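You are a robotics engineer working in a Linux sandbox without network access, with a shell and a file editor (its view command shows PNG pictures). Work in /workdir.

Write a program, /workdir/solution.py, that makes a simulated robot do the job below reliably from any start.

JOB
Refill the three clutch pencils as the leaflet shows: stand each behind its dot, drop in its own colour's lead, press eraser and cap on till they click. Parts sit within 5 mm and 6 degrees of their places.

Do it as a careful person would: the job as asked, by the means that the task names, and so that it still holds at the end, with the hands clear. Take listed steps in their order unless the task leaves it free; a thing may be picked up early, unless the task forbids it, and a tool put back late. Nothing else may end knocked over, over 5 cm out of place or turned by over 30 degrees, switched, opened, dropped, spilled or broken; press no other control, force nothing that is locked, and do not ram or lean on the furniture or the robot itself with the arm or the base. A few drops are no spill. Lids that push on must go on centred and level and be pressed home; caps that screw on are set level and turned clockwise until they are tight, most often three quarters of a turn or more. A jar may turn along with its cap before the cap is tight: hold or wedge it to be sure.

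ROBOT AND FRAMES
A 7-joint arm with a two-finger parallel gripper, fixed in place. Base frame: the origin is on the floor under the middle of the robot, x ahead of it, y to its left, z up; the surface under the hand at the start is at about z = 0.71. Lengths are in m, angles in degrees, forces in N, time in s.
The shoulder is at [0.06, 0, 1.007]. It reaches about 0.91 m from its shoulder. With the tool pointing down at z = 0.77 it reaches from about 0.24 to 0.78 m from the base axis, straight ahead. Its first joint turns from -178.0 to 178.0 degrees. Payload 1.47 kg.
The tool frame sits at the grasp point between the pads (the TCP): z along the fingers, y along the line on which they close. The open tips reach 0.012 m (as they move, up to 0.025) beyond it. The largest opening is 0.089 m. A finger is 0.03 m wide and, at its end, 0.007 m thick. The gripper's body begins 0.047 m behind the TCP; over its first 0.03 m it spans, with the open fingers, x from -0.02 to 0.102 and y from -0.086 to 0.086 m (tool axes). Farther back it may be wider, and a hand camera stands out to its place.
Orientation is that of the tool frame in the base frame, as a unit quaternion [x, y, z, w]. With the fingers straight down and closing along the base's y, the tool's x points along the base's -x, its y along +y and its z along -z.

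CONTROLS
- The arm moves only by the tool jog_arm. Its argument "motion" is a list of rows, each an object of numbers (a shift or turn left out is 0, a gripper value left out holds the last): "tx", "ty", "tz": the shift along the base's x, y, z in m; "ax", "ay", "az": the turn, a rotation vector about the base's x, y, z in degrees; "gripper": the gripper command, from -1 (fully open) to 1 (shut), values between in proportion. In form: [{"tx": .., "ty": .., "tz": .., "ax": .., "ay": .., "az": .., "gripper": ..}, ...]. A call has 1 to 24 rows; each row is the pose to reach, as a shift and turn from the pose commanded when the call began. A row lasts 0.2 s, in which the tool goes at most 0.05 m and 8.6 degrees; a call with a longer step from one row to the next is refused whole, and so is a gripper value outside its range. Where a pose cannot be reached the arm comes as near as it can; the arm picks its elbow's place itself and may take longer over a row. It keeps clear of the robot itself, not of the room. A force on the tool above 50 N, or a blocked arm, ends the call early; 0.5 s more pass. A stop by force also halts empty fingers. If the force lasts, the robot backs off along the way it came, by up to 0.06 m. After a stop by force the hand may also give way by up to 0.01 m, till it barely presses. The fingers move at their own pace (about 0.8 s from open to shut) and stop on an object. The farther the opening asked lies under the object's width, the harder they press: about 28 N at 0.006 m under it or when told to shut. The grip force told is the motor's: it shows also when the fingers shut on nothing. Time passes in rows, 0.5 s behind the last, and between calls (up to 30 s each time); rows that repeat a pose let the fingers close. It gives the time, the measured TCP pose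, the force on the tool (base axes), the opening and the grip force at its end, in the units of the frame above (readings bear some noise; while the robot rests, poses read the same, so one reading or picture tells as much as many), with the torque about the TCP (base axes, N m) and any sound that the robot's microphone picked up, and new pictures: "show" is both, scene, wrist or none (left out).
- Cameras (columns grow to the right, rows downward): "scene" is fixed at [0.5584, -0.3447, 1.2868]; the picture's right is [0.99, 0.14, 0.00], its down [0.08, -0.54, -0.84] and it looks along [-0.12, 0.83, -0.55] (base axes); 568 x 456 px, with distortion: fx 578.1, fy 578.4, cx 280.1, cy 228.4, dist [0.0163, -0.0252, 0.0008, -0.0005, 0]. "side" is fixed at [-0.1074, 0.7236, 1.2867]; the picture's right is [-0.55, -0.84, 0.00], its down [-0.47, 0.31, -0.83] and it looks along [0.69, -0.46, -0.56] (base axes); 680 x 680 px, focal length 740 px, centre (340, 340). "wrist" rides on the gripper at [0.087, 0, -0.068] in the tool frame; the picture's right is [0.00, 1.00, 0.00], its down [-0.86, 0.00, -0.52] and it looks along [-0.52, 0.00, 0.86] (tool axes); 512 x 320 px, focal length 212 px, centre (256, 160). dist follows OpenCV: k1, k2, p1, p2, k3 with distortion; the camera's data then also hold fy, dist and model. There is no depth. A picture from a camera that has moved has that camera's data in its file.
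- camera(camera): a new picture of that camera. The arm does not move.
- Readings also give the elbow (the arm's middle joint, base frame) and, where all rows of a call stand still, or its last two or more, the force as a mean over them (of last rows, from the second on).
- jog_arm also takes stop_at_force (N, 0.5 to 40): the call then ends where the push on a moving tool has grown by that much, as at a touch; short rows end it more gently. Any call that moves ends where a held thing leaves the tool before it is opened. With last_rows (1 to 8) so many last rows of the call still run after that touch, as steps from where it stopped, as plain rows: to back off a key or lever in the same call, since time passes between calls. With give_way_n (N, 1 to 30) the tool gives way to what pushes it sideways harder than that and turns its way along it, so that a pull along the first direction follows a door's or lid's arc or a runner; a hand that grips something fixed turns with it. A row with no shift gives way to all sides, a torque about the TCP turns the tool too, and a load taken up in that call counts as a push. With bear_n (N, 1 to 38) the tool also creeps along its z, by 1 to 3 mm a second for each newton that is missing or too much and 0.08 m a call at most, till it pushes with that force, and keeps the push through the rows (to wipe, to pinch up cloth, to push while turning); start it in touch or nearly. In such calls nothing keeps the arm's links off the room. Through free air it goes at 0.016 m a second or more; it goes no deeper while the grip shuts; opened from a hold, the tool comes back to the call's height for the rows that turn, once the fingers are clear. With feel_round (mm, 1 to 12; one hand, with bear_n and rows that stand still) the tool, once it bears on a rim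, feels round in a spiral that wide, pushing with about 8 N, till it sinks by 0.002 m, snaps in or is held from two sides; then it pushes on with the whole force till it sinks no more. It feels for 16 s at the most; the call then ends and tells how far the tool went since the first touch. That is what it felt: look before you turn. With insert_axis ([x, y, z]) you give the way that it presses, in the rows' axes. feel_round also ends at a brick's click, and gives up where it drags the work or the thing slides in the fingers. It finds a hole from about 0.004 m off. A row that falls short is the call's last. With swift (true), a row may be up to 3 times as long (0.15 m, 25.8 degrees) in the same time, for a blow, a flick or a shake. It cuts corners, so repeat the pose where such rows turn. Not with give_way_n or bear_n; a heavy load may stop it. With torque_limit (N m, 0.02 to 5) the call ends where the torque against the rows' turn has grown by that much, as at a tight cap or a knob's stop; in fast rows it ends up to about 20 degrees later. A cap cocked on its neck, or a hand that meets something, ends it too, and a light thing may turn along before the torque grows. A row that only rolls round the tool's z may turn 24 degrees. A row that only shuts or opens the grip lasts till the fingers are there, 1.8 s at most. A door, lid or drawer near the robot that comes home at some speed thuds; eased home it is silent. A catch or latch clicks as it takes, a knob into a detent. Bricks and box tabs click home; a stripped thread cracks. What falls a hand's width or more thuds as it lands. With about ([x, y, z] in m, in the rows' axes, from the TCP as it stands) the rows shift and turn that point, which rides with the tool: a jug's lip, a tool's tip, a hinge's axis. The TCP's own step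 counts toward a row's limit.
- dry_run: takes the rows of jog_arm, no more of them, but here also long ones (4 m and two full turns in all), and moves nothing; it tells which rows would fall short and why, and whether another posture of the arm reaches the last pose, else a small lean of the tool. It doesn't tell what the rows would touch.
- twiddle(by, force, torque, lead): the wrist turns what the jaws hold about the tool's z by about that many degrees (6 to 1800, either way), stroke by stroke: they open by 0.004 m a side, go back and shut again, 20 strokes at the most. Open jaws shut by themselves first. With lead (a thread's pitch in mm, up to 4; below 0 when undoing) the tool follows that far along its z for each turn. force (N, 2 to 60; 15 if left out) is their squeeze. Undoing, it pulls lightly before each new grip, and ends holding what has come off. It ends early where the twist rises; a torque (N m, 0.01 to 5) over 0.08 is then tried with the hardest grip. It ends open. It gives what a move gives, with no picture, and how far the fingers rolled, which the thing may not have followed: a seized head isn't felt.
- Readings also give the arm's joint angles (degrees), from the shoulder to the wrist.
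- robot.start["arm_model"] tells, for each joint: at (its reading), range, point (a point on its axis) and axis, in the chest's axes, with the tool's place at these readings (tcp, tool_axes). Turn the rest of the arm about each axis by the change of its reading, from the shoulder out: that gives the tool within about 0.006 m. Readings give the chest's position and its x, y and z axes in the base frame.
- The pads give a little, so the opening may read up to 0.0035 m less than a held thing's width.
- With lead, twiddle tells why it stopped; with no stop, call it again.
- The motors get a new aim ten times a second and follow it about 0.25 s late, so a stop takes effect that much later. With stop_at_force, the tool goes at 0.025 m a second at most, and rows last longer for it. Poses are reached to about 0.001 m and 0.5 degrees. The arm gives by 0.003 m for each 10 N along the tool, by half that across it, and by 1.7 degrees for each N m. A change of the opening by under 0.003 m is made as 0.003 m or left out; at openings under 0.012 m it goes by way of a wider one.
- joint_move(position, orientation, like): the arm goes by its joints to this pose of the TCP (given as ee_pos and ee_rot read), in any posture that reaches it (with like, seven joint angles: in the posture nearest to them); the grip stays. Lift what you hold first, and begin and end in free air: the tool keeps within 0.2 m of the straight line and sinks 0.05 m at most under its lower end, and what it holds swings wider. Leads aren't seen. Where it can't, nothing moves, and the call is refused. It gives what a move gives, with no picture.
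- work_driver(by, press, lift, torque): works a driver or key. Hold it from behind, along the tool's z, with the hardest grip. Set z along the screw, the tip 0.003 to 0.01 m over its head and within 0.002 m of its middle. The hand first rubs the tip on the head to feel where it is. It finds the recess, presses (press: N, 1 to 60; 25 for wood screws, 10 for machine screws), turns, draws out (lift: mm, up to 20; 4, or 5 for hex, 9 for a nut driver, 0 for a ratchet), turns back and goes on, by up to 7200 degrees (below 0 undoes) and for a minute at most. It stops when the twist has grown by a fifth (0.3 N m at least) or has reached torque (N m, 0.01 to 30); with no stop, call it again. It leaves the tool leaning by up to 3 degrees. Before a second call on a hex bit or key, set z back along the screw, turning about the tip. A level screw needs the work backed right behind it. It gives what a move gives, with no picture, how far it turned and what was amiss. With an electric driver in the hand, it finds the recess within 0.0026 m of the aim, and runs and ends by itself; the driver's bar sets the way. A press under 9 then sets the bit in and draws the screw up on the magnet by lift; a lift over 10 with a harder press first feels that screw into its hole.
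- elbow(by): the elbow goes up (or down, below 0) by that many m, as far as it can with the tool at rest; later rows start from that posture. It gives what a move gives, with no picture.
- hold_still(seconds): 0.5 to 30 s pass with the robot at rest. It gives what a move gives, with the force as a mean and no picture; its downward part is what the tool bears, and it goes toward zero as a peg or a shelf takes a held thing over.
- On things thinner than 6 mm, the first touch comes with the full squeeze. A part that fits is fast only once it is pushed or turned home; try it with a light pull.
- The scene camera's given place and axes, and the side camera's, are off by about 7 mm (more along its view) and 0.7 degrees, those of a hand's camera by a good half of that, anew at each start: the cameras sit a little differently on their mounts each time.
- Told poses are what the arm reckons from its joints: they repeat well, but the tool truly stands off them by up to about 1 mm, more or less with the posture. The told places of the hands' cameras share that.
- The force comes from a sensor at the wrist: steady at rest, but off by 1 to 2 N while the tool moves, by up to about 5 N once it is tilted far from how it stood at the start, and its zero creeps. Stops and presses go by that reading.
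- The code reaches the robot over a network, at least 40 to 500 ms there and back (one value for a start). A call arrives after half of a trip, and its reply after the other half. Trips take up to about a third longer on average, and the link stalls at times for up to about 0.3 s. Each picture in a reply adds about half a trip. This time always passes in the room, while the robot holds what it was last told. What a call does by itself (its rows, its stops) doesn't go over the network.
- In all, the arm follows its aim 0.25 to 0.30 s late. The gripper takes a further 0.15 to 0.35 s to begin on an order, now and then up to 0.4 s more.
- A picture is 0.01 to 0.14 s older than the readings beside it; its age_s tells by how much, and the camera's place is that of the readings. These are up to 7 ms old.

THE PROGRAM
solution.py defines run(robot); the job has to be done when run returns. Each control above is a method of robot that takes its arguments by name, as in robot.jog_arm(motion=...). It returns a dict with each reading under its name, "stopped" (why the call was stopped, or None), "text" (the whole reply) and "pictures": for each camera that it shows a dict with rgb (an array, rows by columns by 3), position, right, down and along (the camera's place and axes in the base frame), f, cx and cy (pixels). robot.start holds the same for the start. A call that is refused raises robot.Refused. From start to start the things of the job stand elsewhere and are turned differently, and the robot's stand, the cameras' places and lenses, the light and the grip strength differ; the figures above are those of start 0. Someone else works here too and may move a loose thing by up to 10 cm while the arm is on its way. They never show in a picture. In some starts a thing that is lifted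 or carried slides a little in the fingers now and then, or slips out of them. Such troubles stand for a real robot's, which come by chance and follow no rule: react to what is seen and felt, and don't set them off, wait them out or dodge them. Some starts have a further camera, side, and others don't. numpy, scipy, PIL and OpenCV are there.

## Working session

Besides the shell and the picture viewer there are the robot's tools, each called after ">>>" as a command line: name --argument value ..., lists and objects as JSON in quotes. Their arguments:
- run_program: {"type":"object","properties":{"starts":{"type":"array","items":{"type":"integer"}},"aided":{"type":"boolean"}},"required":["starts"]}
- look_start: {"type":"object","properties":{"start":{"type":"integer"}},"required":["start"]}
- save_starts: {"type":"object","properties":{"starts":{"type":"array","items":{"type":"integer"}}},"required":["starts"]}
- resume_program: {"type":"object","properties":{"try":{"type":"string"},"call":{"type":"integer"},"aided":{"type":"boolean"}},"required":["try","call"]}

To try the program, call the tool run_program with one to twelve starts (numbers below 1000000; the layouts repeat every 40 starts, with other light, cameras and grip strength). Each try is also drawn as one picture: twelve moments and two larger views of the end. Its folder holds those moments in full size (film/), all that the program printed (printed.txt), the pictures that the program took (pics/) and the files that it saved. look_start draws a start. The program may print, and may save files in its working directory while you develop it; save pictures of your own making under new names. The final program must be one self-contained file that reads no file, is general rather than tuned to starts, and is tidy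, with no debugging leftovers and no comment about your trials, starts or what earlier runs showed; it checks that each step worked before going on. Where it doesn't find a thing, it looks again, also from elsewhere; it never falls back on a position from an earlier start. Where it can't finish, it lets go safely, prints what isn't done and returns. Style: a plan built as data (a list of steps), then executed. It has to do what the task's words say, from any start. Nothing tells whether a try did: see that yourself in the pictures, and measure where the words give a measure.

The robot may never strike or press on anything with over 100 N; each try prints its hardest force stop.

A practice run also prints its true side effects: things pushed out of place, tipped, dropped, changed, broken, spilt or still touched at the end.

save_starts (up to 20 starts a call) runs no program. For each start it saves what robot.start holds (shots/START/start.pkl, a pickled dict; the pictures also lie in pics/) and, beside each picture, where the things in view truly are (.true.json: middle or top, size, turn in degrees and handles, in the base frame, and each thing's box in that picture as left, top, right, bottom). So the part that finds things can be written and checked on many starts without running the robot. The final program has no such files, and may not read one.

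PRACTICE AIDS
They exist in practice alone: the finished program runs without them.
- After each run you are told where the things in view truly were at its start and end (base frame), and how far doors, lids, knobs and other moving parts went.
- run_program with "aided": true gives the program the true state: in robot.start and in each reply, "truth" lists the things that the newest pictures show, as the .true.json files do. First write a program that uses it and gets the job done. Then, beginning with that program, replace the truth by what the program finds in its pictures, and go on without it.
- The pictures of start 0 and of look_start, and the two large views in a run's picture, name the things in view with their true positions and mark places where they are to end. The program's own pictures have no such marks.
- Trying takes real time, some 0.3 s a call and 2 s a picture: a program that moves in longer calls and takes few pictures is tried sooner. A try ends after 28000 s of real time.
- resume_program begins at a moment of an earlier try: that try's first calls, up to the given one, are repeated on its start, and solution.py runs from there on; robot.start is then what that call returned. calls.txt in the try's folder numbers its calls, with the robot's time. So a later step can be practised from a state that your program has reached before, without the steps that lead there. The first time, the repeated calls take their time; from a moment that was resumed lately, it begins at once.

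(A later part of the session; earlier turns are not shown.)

View /workdir/tmp/a.png

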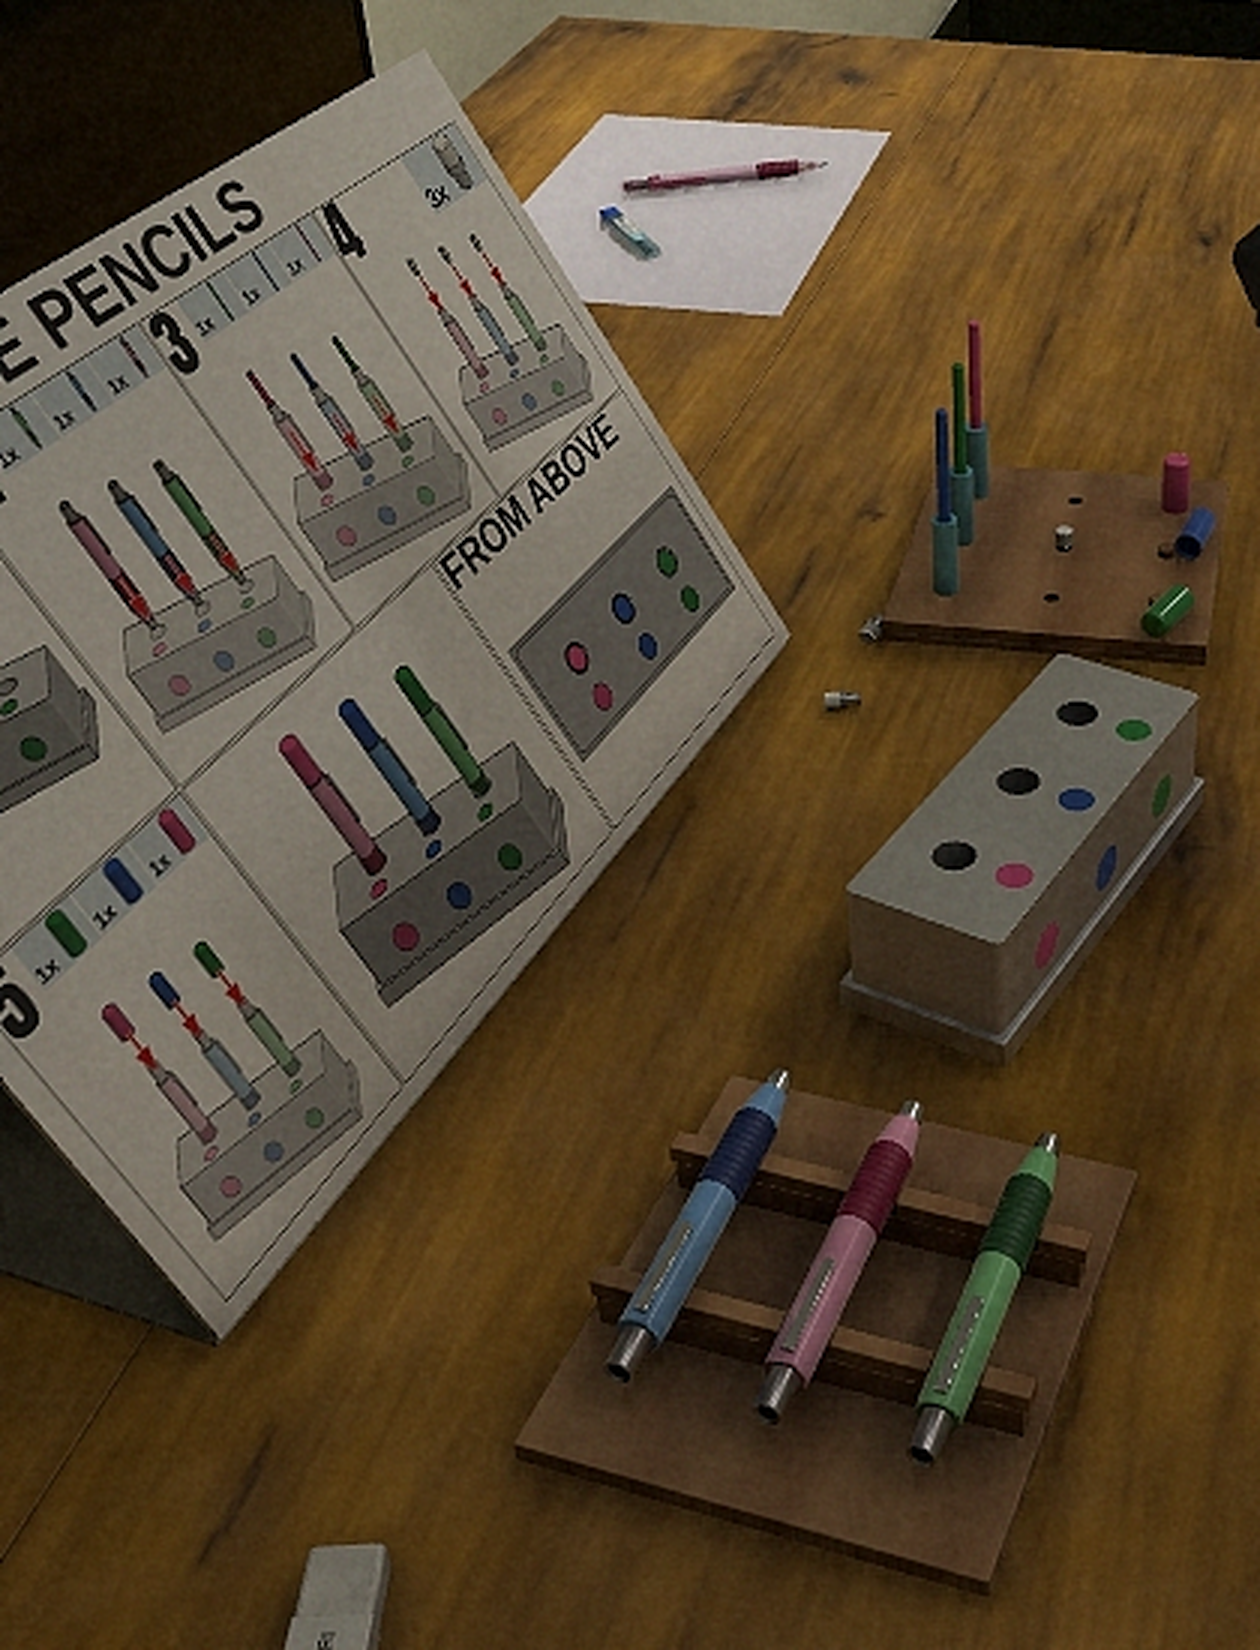

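View /workdir/tmp/b.png

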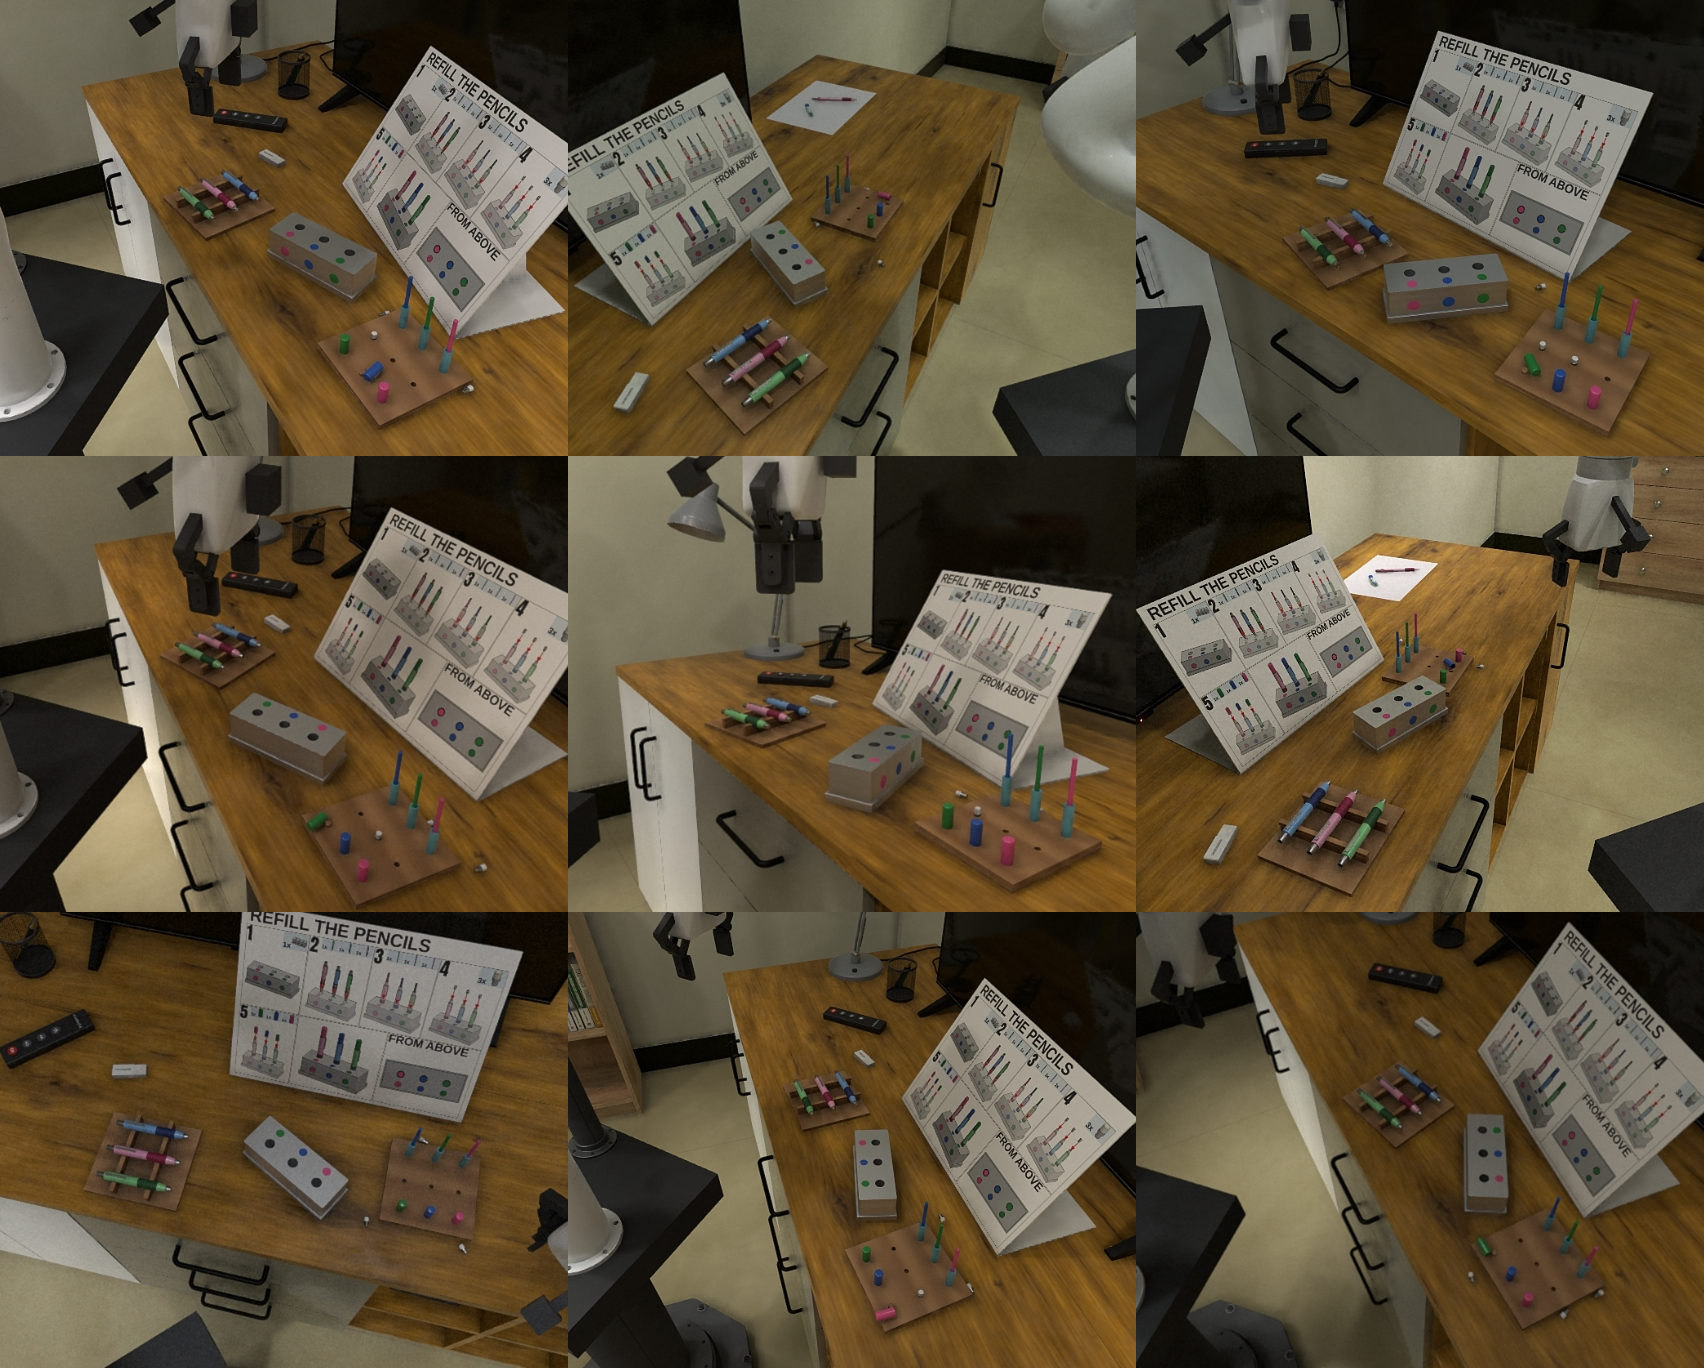

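```bash
cd /workdir; cat > tmp/layouts.py <<'E'
import json,pickle,numpy as np,glob,cv2
def things(s):
    T={}
    for f in glob.glob(f'shots/{s}/pics/*.true.json'):
        for t in json.load(open(f))['things']:
            T[(t['name'],tuple(t['centre']))]=t
    return [T[k] for k in sorted(T)]
if __name__=='__main__':
  names=set()
  tiles=[]
  for s in range(40):
    T=things(s)
    im=np.full((400,500,3),255,np.uint8)
    P=lambda x,y:(int((x+0.05)*480),int(400-(y+0.08)*480))
    for t in T:
        names.add(t['name'])
        c=np.array(t['centre'][:2]);a=np.radians(t['yaw']);sx,sy,sz=t['size']
        if t['tilt']>45: sx,sy=sz,sy
        u=np.array([np.cos(a),np.sin(a)]);v=np.array([-u[1],u[0]])
        pts=np.array([P(*(c+u*i*sx/2+v*j*sy/2)) for i,j in[(1,1),(1,-1),(-1,-1),(-1,1)]])
        col={'eraser plug':(0,0,255),'push cap':(255,0,0),'colour lead':(0,150,0)}.get(t['name'],(0,0,0))
        cv2.polylines(im,[pts],True,col,2 if t['tilt']>45 and sz<.05 else 1)
    cv2.circle(im,P(0.06,0),5,(0,0,0),-1)
    cv2.putText(im,str(s),(10,30),0,1,(0,0,0),2)
    cv2.rectangle(im,(0,0),(499,399),(128,128,128))
    tiles.append(im)
    g=lambda n:[t for t in T if t['name']==n]
    print(s,'stand',[(t['centre'][:2],t['yaw']) for t in g('pencil stand')],'rest',[(t['centre'][:2],t['yaw']) for t in g('pencil rest')],'rack',[(t['centre'][:2],t['yaw']) for t in g('refill rack')],'leaf',[(t['centre'][:2],t['yaw']) for t in g('pencil leaflet')],'E',[(t['tilt'],t['centre'][2]) for t in g('eraser plug')],'C',[(t['tilt'],t['centre'][2]) for t in g('push cap')],'L',[t['tilt'] for t in g('colour lead')],'P',[t['yaw'] for t in g('clutch pencil')])
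  print(names)
  for k in range(2):
    cv2.imwrite(f'tmp/lay{k}.png',np.vstack([np.hstack(tiles[k*20+r*4:k*20+r*4+4]) for r in range(5)]))
E
python3 tmp/layouts.py
```

```text
0 stand [([0.458, 0.353], -62.0)] rest [([0.322, 0.516], -51.0)] rack [] leaf [] E [(92, 0.714), (0, 0.723), (92, 0.714)] C [(90, 0.728), (90, 0.728), (0, 0.735)] L [0, 0, 0] P [129.0, 129.0, 129.0]
1 stand [([0.372, 0.359], -24.0)] rest [([0.144, 0.474], -36.0)] rack [([0.516, 0.191], -45.0)] leaf [([0.551, 0.489], -56.0)] E [(0, 0.723), (92, 0.714), (92, 0.714)] C [(0, 0.735), (90, 0.728), (0, 0.735)] L [0, 0, 0] P [144.0, 144.0, 144.0]
2 stand [([0.522, 0.452], 16.0)] rest [] rack [] leaf [] E [(92, 0.714), (92, 0.714), (92, 0.714)] C [(0, 0.735), (0, 0.735), (89, 0.728)] L [0, 0, 0] P [117.0, 117.0, 117.0]
3 stand [([0.504, 0.227], 4.0)] rest [([0.357, 0.373], -60.0)] rack [] leaf [([0.638, 0.472], -50.0)] E [(0, 0.723), (92, 0.714), (0, 0.723)] C [(90, 0.728), (0, 0.735), (0, 0.735)] L [0, 0, 0] P [120.0, 120.0, 120.0]
4 stand [([0.376, 0.282], 167.0)] rest [] rack [([0.552, 0.156], -45.0)] leaf [] E [(0, 0.723), (92, 0.714), (92, 0.714)] C [(90, 0.728), (0, 0.735), (0, 0.735)] L [0, 0, 0] P [161.0, 161.0, 161.0]
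5 stand [([0.49, 0.387], 72.0)] rest [] rack [([0.658, 0.262], -45.0)] leaf [] E [(92, 0.714), (0, 0.723), (92, 0.714)] C [(0, 0.735), (0, 0.735), (0, 0.735)] L [0, 0, 0] P [149.0, 149.0, 149.0]
6 stand [([0.538, 0.361], -68.0)] rest [] rack [([0.692, 0.244], -45.0)] leaf [] E [(92, 0.714), (92, 0.714), (92, 0.714)] C [(0, 0.735), (89, 0.728), (0, 0.735)] L [0, 0, 0] P [134.0, 134.0, 134.0]
7 stand [([0.41, 0.334], 106.0)] rest [] rack [([0.587, 0.191], -45.0)] leaf [] E [(92, 0.714), (92, 0.714), (92, 0.714)] C [(0, 0.735), (0, 0.735), (0, 0.735)] L [0, 0, 0] P [135.0, 135.0, 135.0]
8 stand [([0.413, 0.354], -60.0)] rest [([0.215, 0.518], -42.0)] rack [] leaf [] E [(92, 0.714), (0, 0.723), (92, 0.714)] C [(0, 0.735), (0, 0.735), (90, 0.728)] L [0, 0, 0] P [138.0, 138.0, 138.0]
9 stand [([0.536, 0.411], 106.0)] rest [([0.341, 0.512], -30.0)] rack [] leaf [] E [(92, 0.714), (92, 0.714), (92, 0.714)] C [(89, 0.728), (0, 0.735), (0, 0.735)] L [0, 0, 0] P [150.0, 150.0, 150.0]
10 stand [([0.414, 0.257], -65.0)] rest [([0.266, 0.39], -47.0)] rack [] leaf [] E [(92, 0.714), (92, 0.714), (92, 0.714)] C [(0, 0.735), (89, 0.728), (0, 0.735)] L [0, 0, 0] P [133.0, 133.0, 133.0]
11 stand [([0.422, 0.247], -60.0)] rest [] rack [([0.619, 0.104], -46.0)] leaf [([0.66, 0.409], -43.0)] E [(92, 0.714), (92, 0.714), (92, 0.714)] C [(0, 0.735), (0, 0.735), (0, 0.735)] L [0, 0, 0] P [134.0, 134.0, 134.0]
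12 stand [([0.331, 0.397], -35.0)] rest [([0.14, 0.52], -34.0)] rack [([0.481, 0.226], -45.0)] leaf [([0.521, 0.53], -48.0)] E [(92, 0.714), (92, 0.714), (92, 0.714)] C [(0, 0.735), (89, 0.728), (0, 0.735)] L [0, 0, 0] P [146.0, 146.0, 146.0]
13 stand [([0.384, 0.432], -38.0)] rest [] rack [([0.516, 0.262], -45.0)] leaf [] E [(92, 0.714), (92, 0.714), (92, 0.714)] C [(89, 0.728), (0, 0.735), (0, 0.735)] L [0, 0, 0] P [134.0, 134.0, 134.0]
14 stand [([0.411, 0.433], 79.0)] rest [([0.191, 0.554], -47.0)] rack [] leaf [] E [(92, 0.714), (92, 0.714), (0, 0.723)] C [(0, 0.735), (0, 0.735), (0, 0.735)] L [0, 0, 0] P [133.0, 133.0, 133.0]
15 stand [([0.516, 0.439], 35.0)] rest [] rack [] leaf [] E [(92, 0.714), (92, 0.714), (92, 0.714)] C [(0, 0.735), (89, 0.728), (0, 0.735)] L [0, 0, 0] P [119.0, 119.0, 119.0]
16 stand [([0.571, 0.317], -112.0)] rest [([0.342, 0.463], -52.0)] rack [([0.693, 0.156], -45.0)] leaf [] E [(92, 0.714), (92, 0.714), (0, 0.723)] C [(0, 0.735), (0, 0.735), (0, 0.735)] L [0, 0, 0] P [128.0, 128.0, 128.0]
17 stand [([0.416, 0.4], -47.0)] rest [([0.188, 0.519], -39.0)] rack [] leaf [([0.524, 0.573], -35.0)] E [(92, 0.714), (92, 0.714), (0, 0.723)] C [(0, 0.735), (0, 0.735), (0, 0.735)] L [0, 0, 0] P [141.0, 141.0, 141.0]
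18 stand [([0.557, 0.33], 109.0)] rest [] rack [] leaf [] E [(0, 0.723), (92, 0.714), (92, 0.714)] C [(0, 0.735), (0, 0.735), (0, 0.735)] L [0, 0, 0] P [153.0, 153.0, 153.0]
19 stand [([0.425, 0.392], 1.0)] rest [([0.185, 0.519], -38.0)] rack [] leaf [] E [(92, 0.714), (92, 0.714), (92, 0.714)] C [(0, 0.735), (0, 0.735), (89, 0.728)] L [0, 0, 0] P [142.0, 142.0, 142.0]
20 stand [([0.493, 0.485], -43.0)] rest [([0.236, 0.599], -36.0)] rack [] leaf [] E [(92, 0.714), (92, 0.714), (92, 0.714)] C [(0, 0.735), (90, 0.728), (0, 0.735)] L [0, 0, 0] P [144.0, 144.0, 144.0]
21 stand [([0.527, 0.349], -26.0)] rest [] rack [] leaf [] E [(92, 0.714), (0, 0.723), (92, 0.714)] C [(0, 0.735), (0, 0.735), (0, 0.735)] L [0, 0, 0] P [155.0, 155.0, 155.0]
22 stand [([0.361, 0.319], -74.0)] rest [([0.195, 0.463], -63.0)] rack [([0.516, 0.191], -45.0)] leaf [([0.508, 0.53], -34.0)] E [(92, 0.714), (92, 0.714), (92, 0.714)] C [(89, 0.728), (0, 0.735), (0, 0.735)] L [0, 0, 0] P [117.0, 117.0, 117.0]
23 stand [([0.468, 0.289], 90.0)] rest [] rack [([0.587, 0.12], -45.0)] leaf [] E [(92, 0.714), (0, 0.723), (92, 0.714)] C [(89, 0.728), (0, 0.735), (0, 0.735)] L [0, 0, 0] P [133.0, 133.0, 133.0]
24 stand [([0.375, 0.305], 46.0)] rest [([0.171, 0.492], -43.0)] rack [] leaf [([0.606, 0.437], -52.0)] E [(92, 0.714), (92, 0.714), (0, 0.723)] C [(90, 0.728), (0, 0.735), (0, 0.735)] L [0, 0, 0] P [137.0, 137.0, 137.0]
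25 stand [([0.339, 0.395], -71.0)] rest [] rack [([0.522, 0.284], -46.0)] leaf [] E [(92, 0.714), (0, 0.723), (92, 0.714)] C [(0, 0.735), (89, 0.728), (0, 0.735)] L [0, 0, 0] P [121.0, 121.0, 121.0]
26 stand [([0.413, 0.403], -65.0)] rest [] rack [([0.587, 0.262], -45.0)] leaf [] E [(92, 0.714), (92, 0.714), (92, 0.714)] C [(0, 0.735), (0, 0.735), (0, 0.735)] L [0, 0, 0] P [119.0, 119.0, 119.0]
27 stand [([0.532, 0.316], -54.0)] rest [] rack [([0.729, 0.144], -44.0)] leaf [] E [(92, 0.714), (92, 0.714), (0, 0.723)] C [(0, 0.735), (0, 0.735), (0, 0.735)] L [0, 0, 0] P [138.0, 138.0, 138.0]
28 stand [([0.325, 0.38], -29.0)] rest [] rack [([0.512, 0.226], -42.0)] leaf [] E [(92, 0.714), (92, 0.714), (0, 0.723)] C [(0, 0.735), (0, 0.735), (0, 0.735)] L [0, 0, 0] P [157.0, 157.0, 157.0]
29 stand [([0.561, 0.341], -61.0)] rest [] rack [([0.693, 0.156], -45.0)] leaf [] E [(92, 0.714), (92, 0.714), (90, 0.714)] C [(89, 0.728), (0, 0.735), (0, 0.735)] L [0, 0, 0] P [136.0, 136.0, 136.0]
30 stand [([0.378, 0.375], -47.0)] rest [([0.19, 0.503], -34.0)] rack [] leaf [] E [(92, 0.714), (92, 0.714), (92, 0.714)] C [(0, 0.735), (0, 0.735), (0, 0.735)] L [0, 0, 0] P [146.0, 146.0, 146.0]
31 stand [([0.507, 0.46], -28.0)] rest [] rack [] leaf [] E [(92, 0.714), (0, 0.723), (92, 0.714)] C [(0, 0.735), (89, 0.728), (0, 0.735)] L [0, 0, 0] P [137.0, 137.0, 137.0]
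32 stand [([0.458, 0.387], 25.0)] rest [([0.293, 0.465], -41.0)] rack [([0.622, 0.227], -45.0)] leaf [([0.638, 0.567], -42.0)] E [(92, 0.714), (92, 0.714), (0, 0.723)] C [(0, 0.735), (0, 0.735), (0, 0.735)] L [0, 0, 0] P [139.0, 139.0, 139.0]
33 stand [([0.481, 0.453], -135.0)] rest [([0.352, 0.562], -61.0)] rack [] leaf [] E [(92, 0.714), (92, 0.714), (180, 0.718)] C [(0, 0.735), (0, 0.735), (0, 0.735)] L [0, 0, 0] P [119.0, 119.0, 119.0]
34 stand [([0.568, 0.36], -49.0)] rest [([0.344, 0.495], -31.0)] rack [([0.693, 0.227], -45.0)] leaf [([0.665, 0.571], -39.0)] E [(0, 0.723), (0, 0.723), (92, 0.714)] C [(0, 0.735), (0, 0.735), (90, 0.728)] L [0, 0, 0] P [149.0, 149.0, 149.0]
35 stand [([0.422, 0.263], -177.0)] rest [] rack [([0.543, 0.117], -44.0)] leaf [([0.623, 0.413], -38.0)] E [(92, 0.714), (92, 0.714), (92, 0.714)] C [(0, 0.735), (0, 0.735), (89, 0.728)] L [0, 0, 0] P [137.0, 137.0, 137.0]
36 stand [([0.497, 0.405], -23.0)] rest [([0.264, 0.512], -30.0)] rack [] leaf [] E [(92, 0.714), (92, 0.714), (92, 0.714)] C [(0, 0.735), (89, 0.728), (0, 0.735)] L [0, 0, 0] P [150.0, 150.0, 150.0]
37 stand [([0.445, 0.288], -33.0)] rest [([0.201, 0.436], -41.0)] rack [] leaf [] E [(92, 0.714), (92, 0.714), (92, 0.714)] C [(0, 0.735), (89, 0.728), (0, 0.735)] L [0, 0, 0] P [139.0, 139.0, 139.0]
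38 stand [([0.523, 0.354], -27.0)] rest [] rack [] leaf [] E [(92, 0.714), (92, 0.714), (0, 0.723)] C [(89, 0.728), (0, 0.735), (90, 0.728)] L [0, 0, 0] P [140.0, 140.0, 140.0]
39 stand [([0.353, 0.425], -52.0)] rest [([0.134, 0.598], -60.0)] rack [] leaf [] E [(92, 0.714), (92, 0.714), (92, 0.714)] C [(0, 0.735), (0, 0.735), (89, 0.728)] L [0, 0, 0] P [120.0, 120.0, 120.0]
{'pencil stand', 'pencil leaflet', 'refill rack', 'clutch pencil', 'push cap', 'colour lead', 'television', 'eraser plug', 'eraser', 'pencil rest'}
```

View /workdir/tmp/lay0.png

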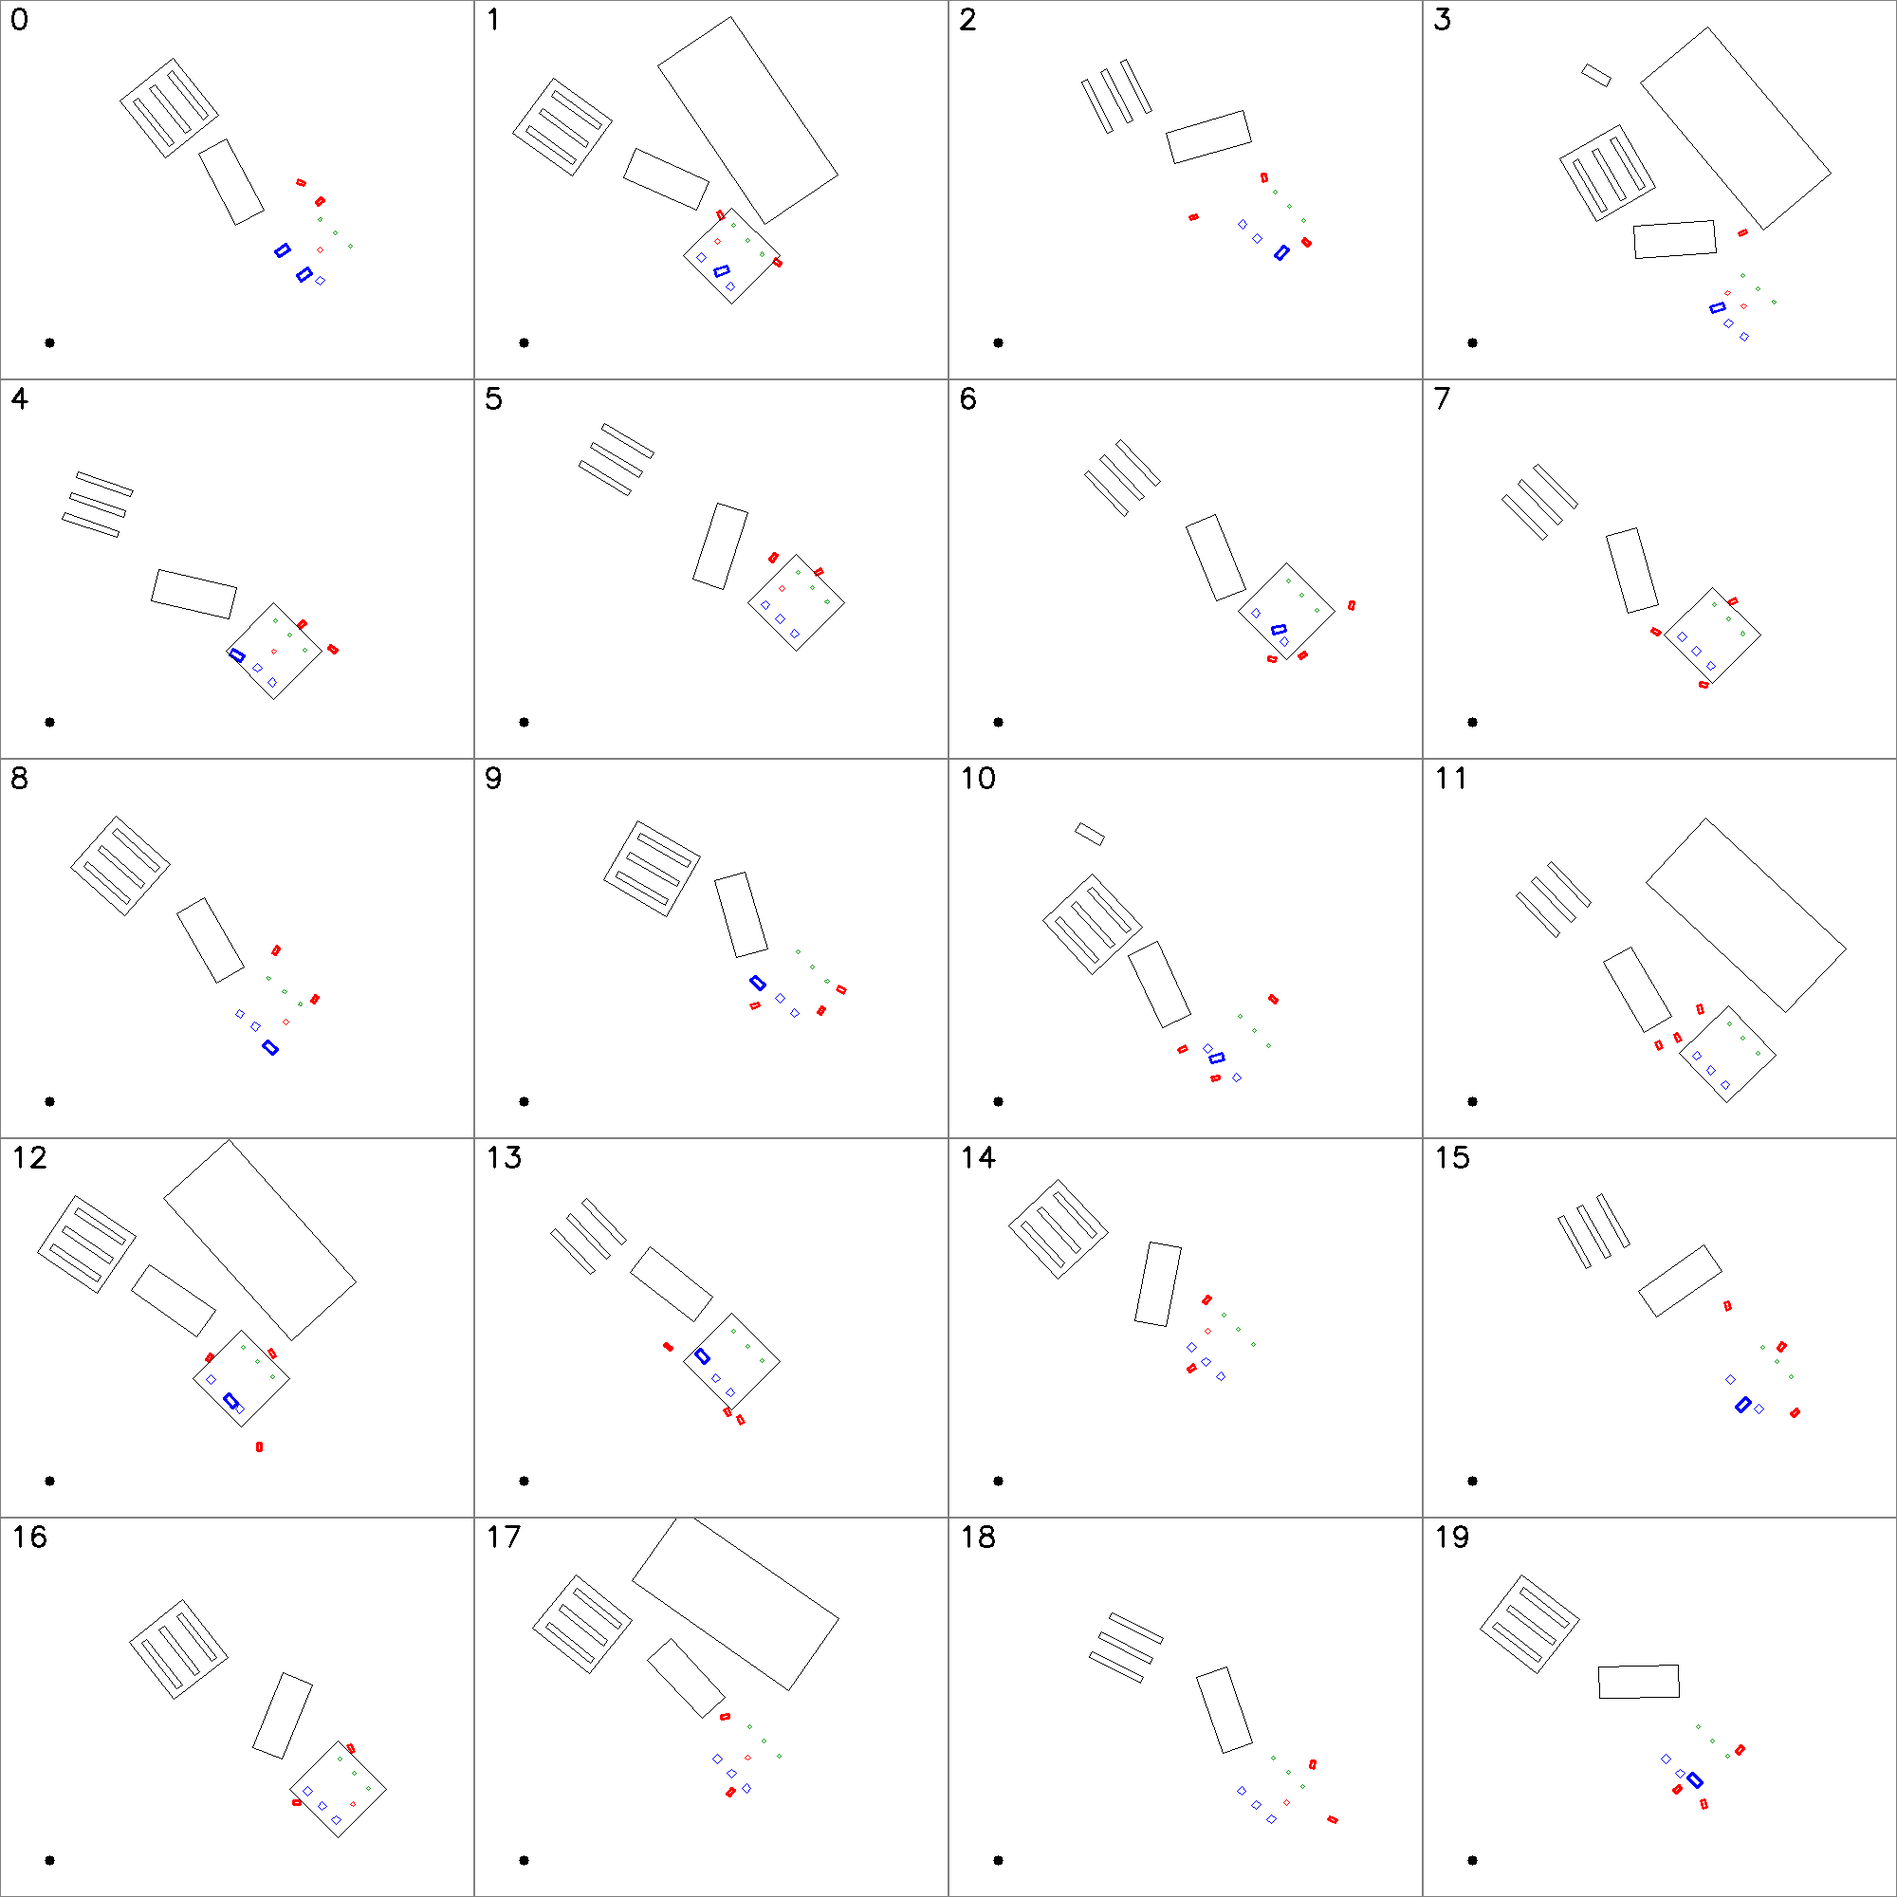

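```bash
cd /workdir; mkdir -p src exp; cat > exp/base.py <<'E'
import numpy as np, math, time, pickle
from scipy.spatial.transform import Rotation as Rot
def unit(v):
    v=np.asarray(v,float); return v/np.linalg.norm(v)
def frame(z,x):
    z=unit(z); x=unit(np.asarray(x,float)-z*np.dot(x,z)); return np.column_stack([x,np.cross(z,x),z])
def head(deg): return np.array([math.cos(math.radians(deg)),math.sin(math.radians(deg)),0.])
UP=np.array([0,0,1.])
def tilted(az,tilt):
    """camera on the side az; tilt>0 lifts the camera (tool z leans toward az)"""
    h=head(az); t=math.radians(tilt)
    return frame(h*math.sin(t)-UP*math.cos(t), h*math.cos(t)+UP*math.sin(t))
def cmd_of(w): return float(np.clip(1-2*w/0.0887,-1,1))
class A:
    def __init__(s,robot):
        s.r=robot; s.take(robot.start); s.p=s.pos.copy(); s.R=s.rot.copy(); s.log=[]
    def take(s,r):
        s.last=r; s.pos=np.array(r['ee_pos']); s.rot=Rot.from_quat(r['ee_rot']).as_matrix(); return r
    def brief(s,tag=''):
        r=s.last
        print(tag,'t',r['time'],'pos',r['ee_pos'],'err',np.round((s.pos-s.p)*1000,1),'ang',np.round(np.degrees(Rot.from_matrix(s.rot@s.R.T).as_rotvec()),2),'F',r['force'],'open',r['opening'],r['gripper_force'],'q',r['joint angles'],'stop',r['stopped'],{k:v for k,v in r.items() if k not in('time','ee_pos','ee_rot','force','moment','opening','gripper_force','joint angles','elbow','chest position','chest axes','stopped','text','pictures','truth','arm_model')})
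    def go(s,p=None,R=None,step=0.04,turn=8,hold=0,**kw):
        p=s.p if p is None else np.asarray(p,float); R=s.R if R is None else R
        d=p-s.p; w=np.degrees(Rot.from_matrix(R@s.R.T).as_rotvec())
        n=max(1,math.ceil(np.linalg.norm(d)/step),math.ceil(np.linalg.norm(w)/turn))
        k=math.ceil(n/(24-hold)); m=math.ceil(n/k)
        for j in range(k):
            rows=[dict(zip(('tx','ty','tz','ax','ay','az'),map(float,np.r_[d,w]*(i+1)/m/k))) for i in range(m)]
            if j==k-1: rows+=[rows[-1]]*hold
            a=dict(kw)
            if j<k-1: a.pop('show',None)
            r=s.take(s.r.jog_arm(motion=rows,**a))
            if r['stopped']:
                s.p=s.pos.copy(); s.R=s.rot.copy(); return r
        s.p=p.copy(); s.R=R.copy(); return r
    def grip(s,w,**kw):
        return s.take(s.r.jog_arm(motion=[{'gripper':cmd_of(w)}],**kw))
    def joint(s,p,R,like=None):
        kw={} if like is None else {'like':list(like)}
        r=s.take(s.r.joint_move(position=list(map(float,p)),orientation=list(map(float,Rot.from_matrix(R).as_quat())),**kw))
        s.p=np.asarray(p,float).copy(); s.R=R.copy(); return r
    def pic(s,c='wrist'):
        r=s.r.camera(camera=c); return r
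E
cat > exp/e1.py <<'E'
def run(robot):
    import os
    print(os.getcwd(),os.listdir('.'),os.path.exists('/workdir/exp'),[a for a in dir(robot) if a[0]!='_'])
    a=A(robot)
    print(robot.start['truth'])
    # straight-down camera views
    def view(target,az,dist,elev=90):
        R=tilted(az,31.1-(90-elev))
        along=R@np.array([-0.5166,0,0.8562])
        cam=np.asarray(target)-along*dist
        return cam-R@np.array([0.087,0,-0.068]),R
    t0=time.time()
    p,R=view([0.458,0.353,0.766],30,0.3)
    a.joint(p,R); a.brief('j'); print(a.last['text'])
    r=a.pic(); print(r['text']); print(time.time()-t0)
    p,R=view([0.458,0.353,0.766],30,0.13)
    r=a.go(p,R,show='both'); a.brief('v'); print(r['text']); print(time.time()-t0)
    r=a.go(a.p+[0,0,0.1])
    p,R=view([0.324,0.514,0.738],40,0.13)
    a.go(p+[0,0,.1],R); r=a.go(p,R,show='wrist'); a.brief('v')
    r=a.go(a.p+[0,0,0.12])
    p,R=view([0.60,0.18,0.73],20,0.13)
    a.go(p+[0,0,.12],R); r=a.go(p+[0,0,0.08],R,show='wrist'); a.brief('v')
    r=a.go(p+[0,0,0.02],R,show='wrist'); a.brief('v')
    for w in (0.06,0.03,0.015,0.008,0.0):
        a.grip(w,show='wrist'); a.brief('g%f'%w)
    print(a.r.dry_run(motion=[{'tx':0.3},{'tx':0.6}])['text'])
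    print(time.time()-t0)
E
cat exp/base.py exp/e1.py > solution.py
```

```text
(no output)
```

>>> run_program --starts '[0]' --aided true

```text
start 0: the program ran to its end; ended at 26 s after 16 calls; force stops 0; side effects: none; picture: runs/003_start0/film.png
truly, at the start (base frame, m): pencil stand middle [0.458, 0.353, 0.738], turned -62.0 degrees; clutch pencil middle [0.324, 0.514, 0.738], turned 129.0 degrees; colour lead middle [0.72, 0.212, 0.769], turned -42.0 degrees; clutch pencil middle [0.362, 0.544, 0.738], turned 129.0 degrees; colour lead middle [0.653, 0.272, 0.769], turned -42.0 degrees; clutch pencil middle [0.287, 0.484, 0.738], turned 129.0 degrees; colour lead middle [0.686, 0.242, 0.769], turned -42.0 degrees; eraser plug middle [0.653, 0.311, 0.714], turned 43.0 degrees; push cap middle [0.653, 0.137, 0.735], turned -42.0 degrees; eraser plug middle [0.653, 0.204, 0.723], turned -42.0 degrees; push cap middle [0.619, 0.15, 0.728], turned -143.0 degrees; eraser plug middle [0.611, 0.352, 0.714], turned -18.0 degrees; push cap middle [0.571, 0.203, 0.728], turned -147.0 degrees; pencil rest middle [0.322, 0.516, 0.723], turned -51.0 degrees
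truly, at the end (base frame, m): pencil stand middle [0.458, 0.353, 0.738], turned -62.0 degrees; clutch pencil middle [0.324, 0.514, 0.738], turned 129.0 degrees; colour lead middle [0.72, 0.212, 0.769], turned -42.0 degrees; clutch pencil middle [0.362, 0.544, 0.738], turned 129.0 degrees; colour lead middle [0.653, 0.272, 0.769], turned -42.0 degrees; clutch pencil middle [0.287, 0.484, 0.738], turned 129.0 degrees; colour lead middle [0.686, 0.242, 0.769], turned -42.0 degrees; eraser plug middle [0.653, 0.311, 0.714], turned 43.0 degrees; push cap middle [0.653, 0.137, 0.735], turned -42.0 degrees; eraser plug middle [0.653, 0.204, 0.723], turned -42.0 degrees; push cap middle [0.619, 0.15, 0.728], turned -143.0 degrees; eraser plug middle [0.611, 0.352, 0.714], turned -18.0 degrees; push cap middle [0.571, 0.203, 0.728], turned -147.0 degrees; refill rack middle [0.653, 0.204, 0.735], turned -42.0 degrees; pencil leaflet middle [0.621, 0.573, 0.843], turned -54.0 degrees; top grey drawer middle [0.411, 0.468, 0.549], slid to 0.0 (shut 0.0, open 0.4)
truly, parts that move: top grey drawer slides from 0 (shut) to 400 (open) mm: 0 at the start, 0 to 0 on the way, 0 at the end
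 145.5, 29.9, -13.5, -7.0]
elbow: [0.1241, 0.126, 1.2692]
joints allow a turn about the tool's z of: [210.0, -280.0]
chest position: [-0.0001, -0.0002, 1.0071]
chest axes: [[1.0, 0.0, 0.0], [0.0, 1.0, 0.0], [0.0, 0.0, 1.0]]
3.927576780319214
v t 11.5 pos [0.2934, 0.4889, 0.7642] err [-0.4  0.2 -0.6] ang [ 0.06 -0.11  0.06] F [-0.4, -0.2, 0.6] open 0.0887 0.1 q [26.2, 32.5, 38.9, 124.5, -97.7, 27.6, 105.5] stop None {"joints allow a turn about the tool's z of": [70.0, -280.0]}
v t 17.2 pos [0.5632, 0.1664, 0.8369] err [ 0.2 -0.1  0.1] ang [0.13 0.25 0.02] F [0.0, 0.0, 0.4] open 0.0887 0.1 q [-4.0, 14.3, 15.2, 137.6, -42.4, -2.6, 32.6] stop None {"joints allow a turn about the tool's z of": [230.0, -230.0]}
v t 18.5 pos [0.5635, 0.1667, 0.7771] err [0.5 0.2 0.3] ang [0.12 0.14 0.12] F [0.1, 0.5, 0.7] open 0.0887 0.1 q [25.2, 25.1, -16.3, 135.5, -46.2, -15.4, 40.4] stop None {"joints allow a turn about the tool's z of": [300.0, -300.0]}
g0.060000 t 19.9 pos [0.563, 0.1667, 0.7768] err [-0.   0.2 -0. ] ang [0.1  0.25 0.13] F [-0.2, 0.2, 0.6] open 0.06 0.0 q [25.4, 25.1, -16.4, 135.6, -46.0, -15.4, 40.3] stop None {'mean force': [-0.14, -0.06, 0.58], "joints allow a turn about the tool's z of": [300.0, -300.0]}
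g0.030000 t 21.6 pos [0.563, 0.1668, 0.7769] err [-0.   0.3  0.1] ang [0.1  0.25 0.13] F [0.0, -0.1, 0.5] open 0.03 0.2 q [25.4, 25.1, -16.4, 135.6, -46.0, -15.4, 40.3] stop None {'mean force': [-0.13, -0.03, 0.57], "joints allow a turn about the tool's z of": [300.0, -300.0]}
g0.015000 t 23.0 pos [0.563, 0.1668, 0.7769] err [-0.   0.3  0.1] ang [0.1  0.25 0.13] F [-0.1, -0.1, 0.4] open 0.0147 0.1 q [25.4, 25.1, -16.4, 135.6, -46.0, -15.4, 40.3] stop None {'mean force': [-0.11, -0.05, 0.57], "joints allow a turn about the tool's z of": [300.0, -300.0]}
g0.008000 t 24.3 pos [0.563, 0.1668, 0.7769] err [-0.   0.3  0.1] ang [0.1  0.25 0.13] F [-0.1, -0.1, 0.7] open 0.008 0.1 q [25.4, 25.1, -16.4, 135.6, -46.0, -15.4, 40.3] stop None {'mean force': [-0.11, -0.06, 0.55], "joints allow a turn about the tool's z of": [300.0, -300.0]}
g0.000000 t 25.8 pos [0.563, 0.1668, 0.7769] err [-0.   0.3  0.1] ang [0.1  0.25 0.13] F [0.0, -0.1, 0.7] open 0.0 22.1 q [25.4, 25.1, -16.4, 135.6, -46.0, -15.4, 40.3] stop None {'mean force': [-0.11, -0.05, 0.58], "joints allow a turn about the tool's z of": [300.0, -300.0]}
would fall short: row 2 (row 2: the arm is stretched; short by 0.282 m and 0.0 degrees; no clear posture reaches the last pose from here)
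19.829589128494263
```

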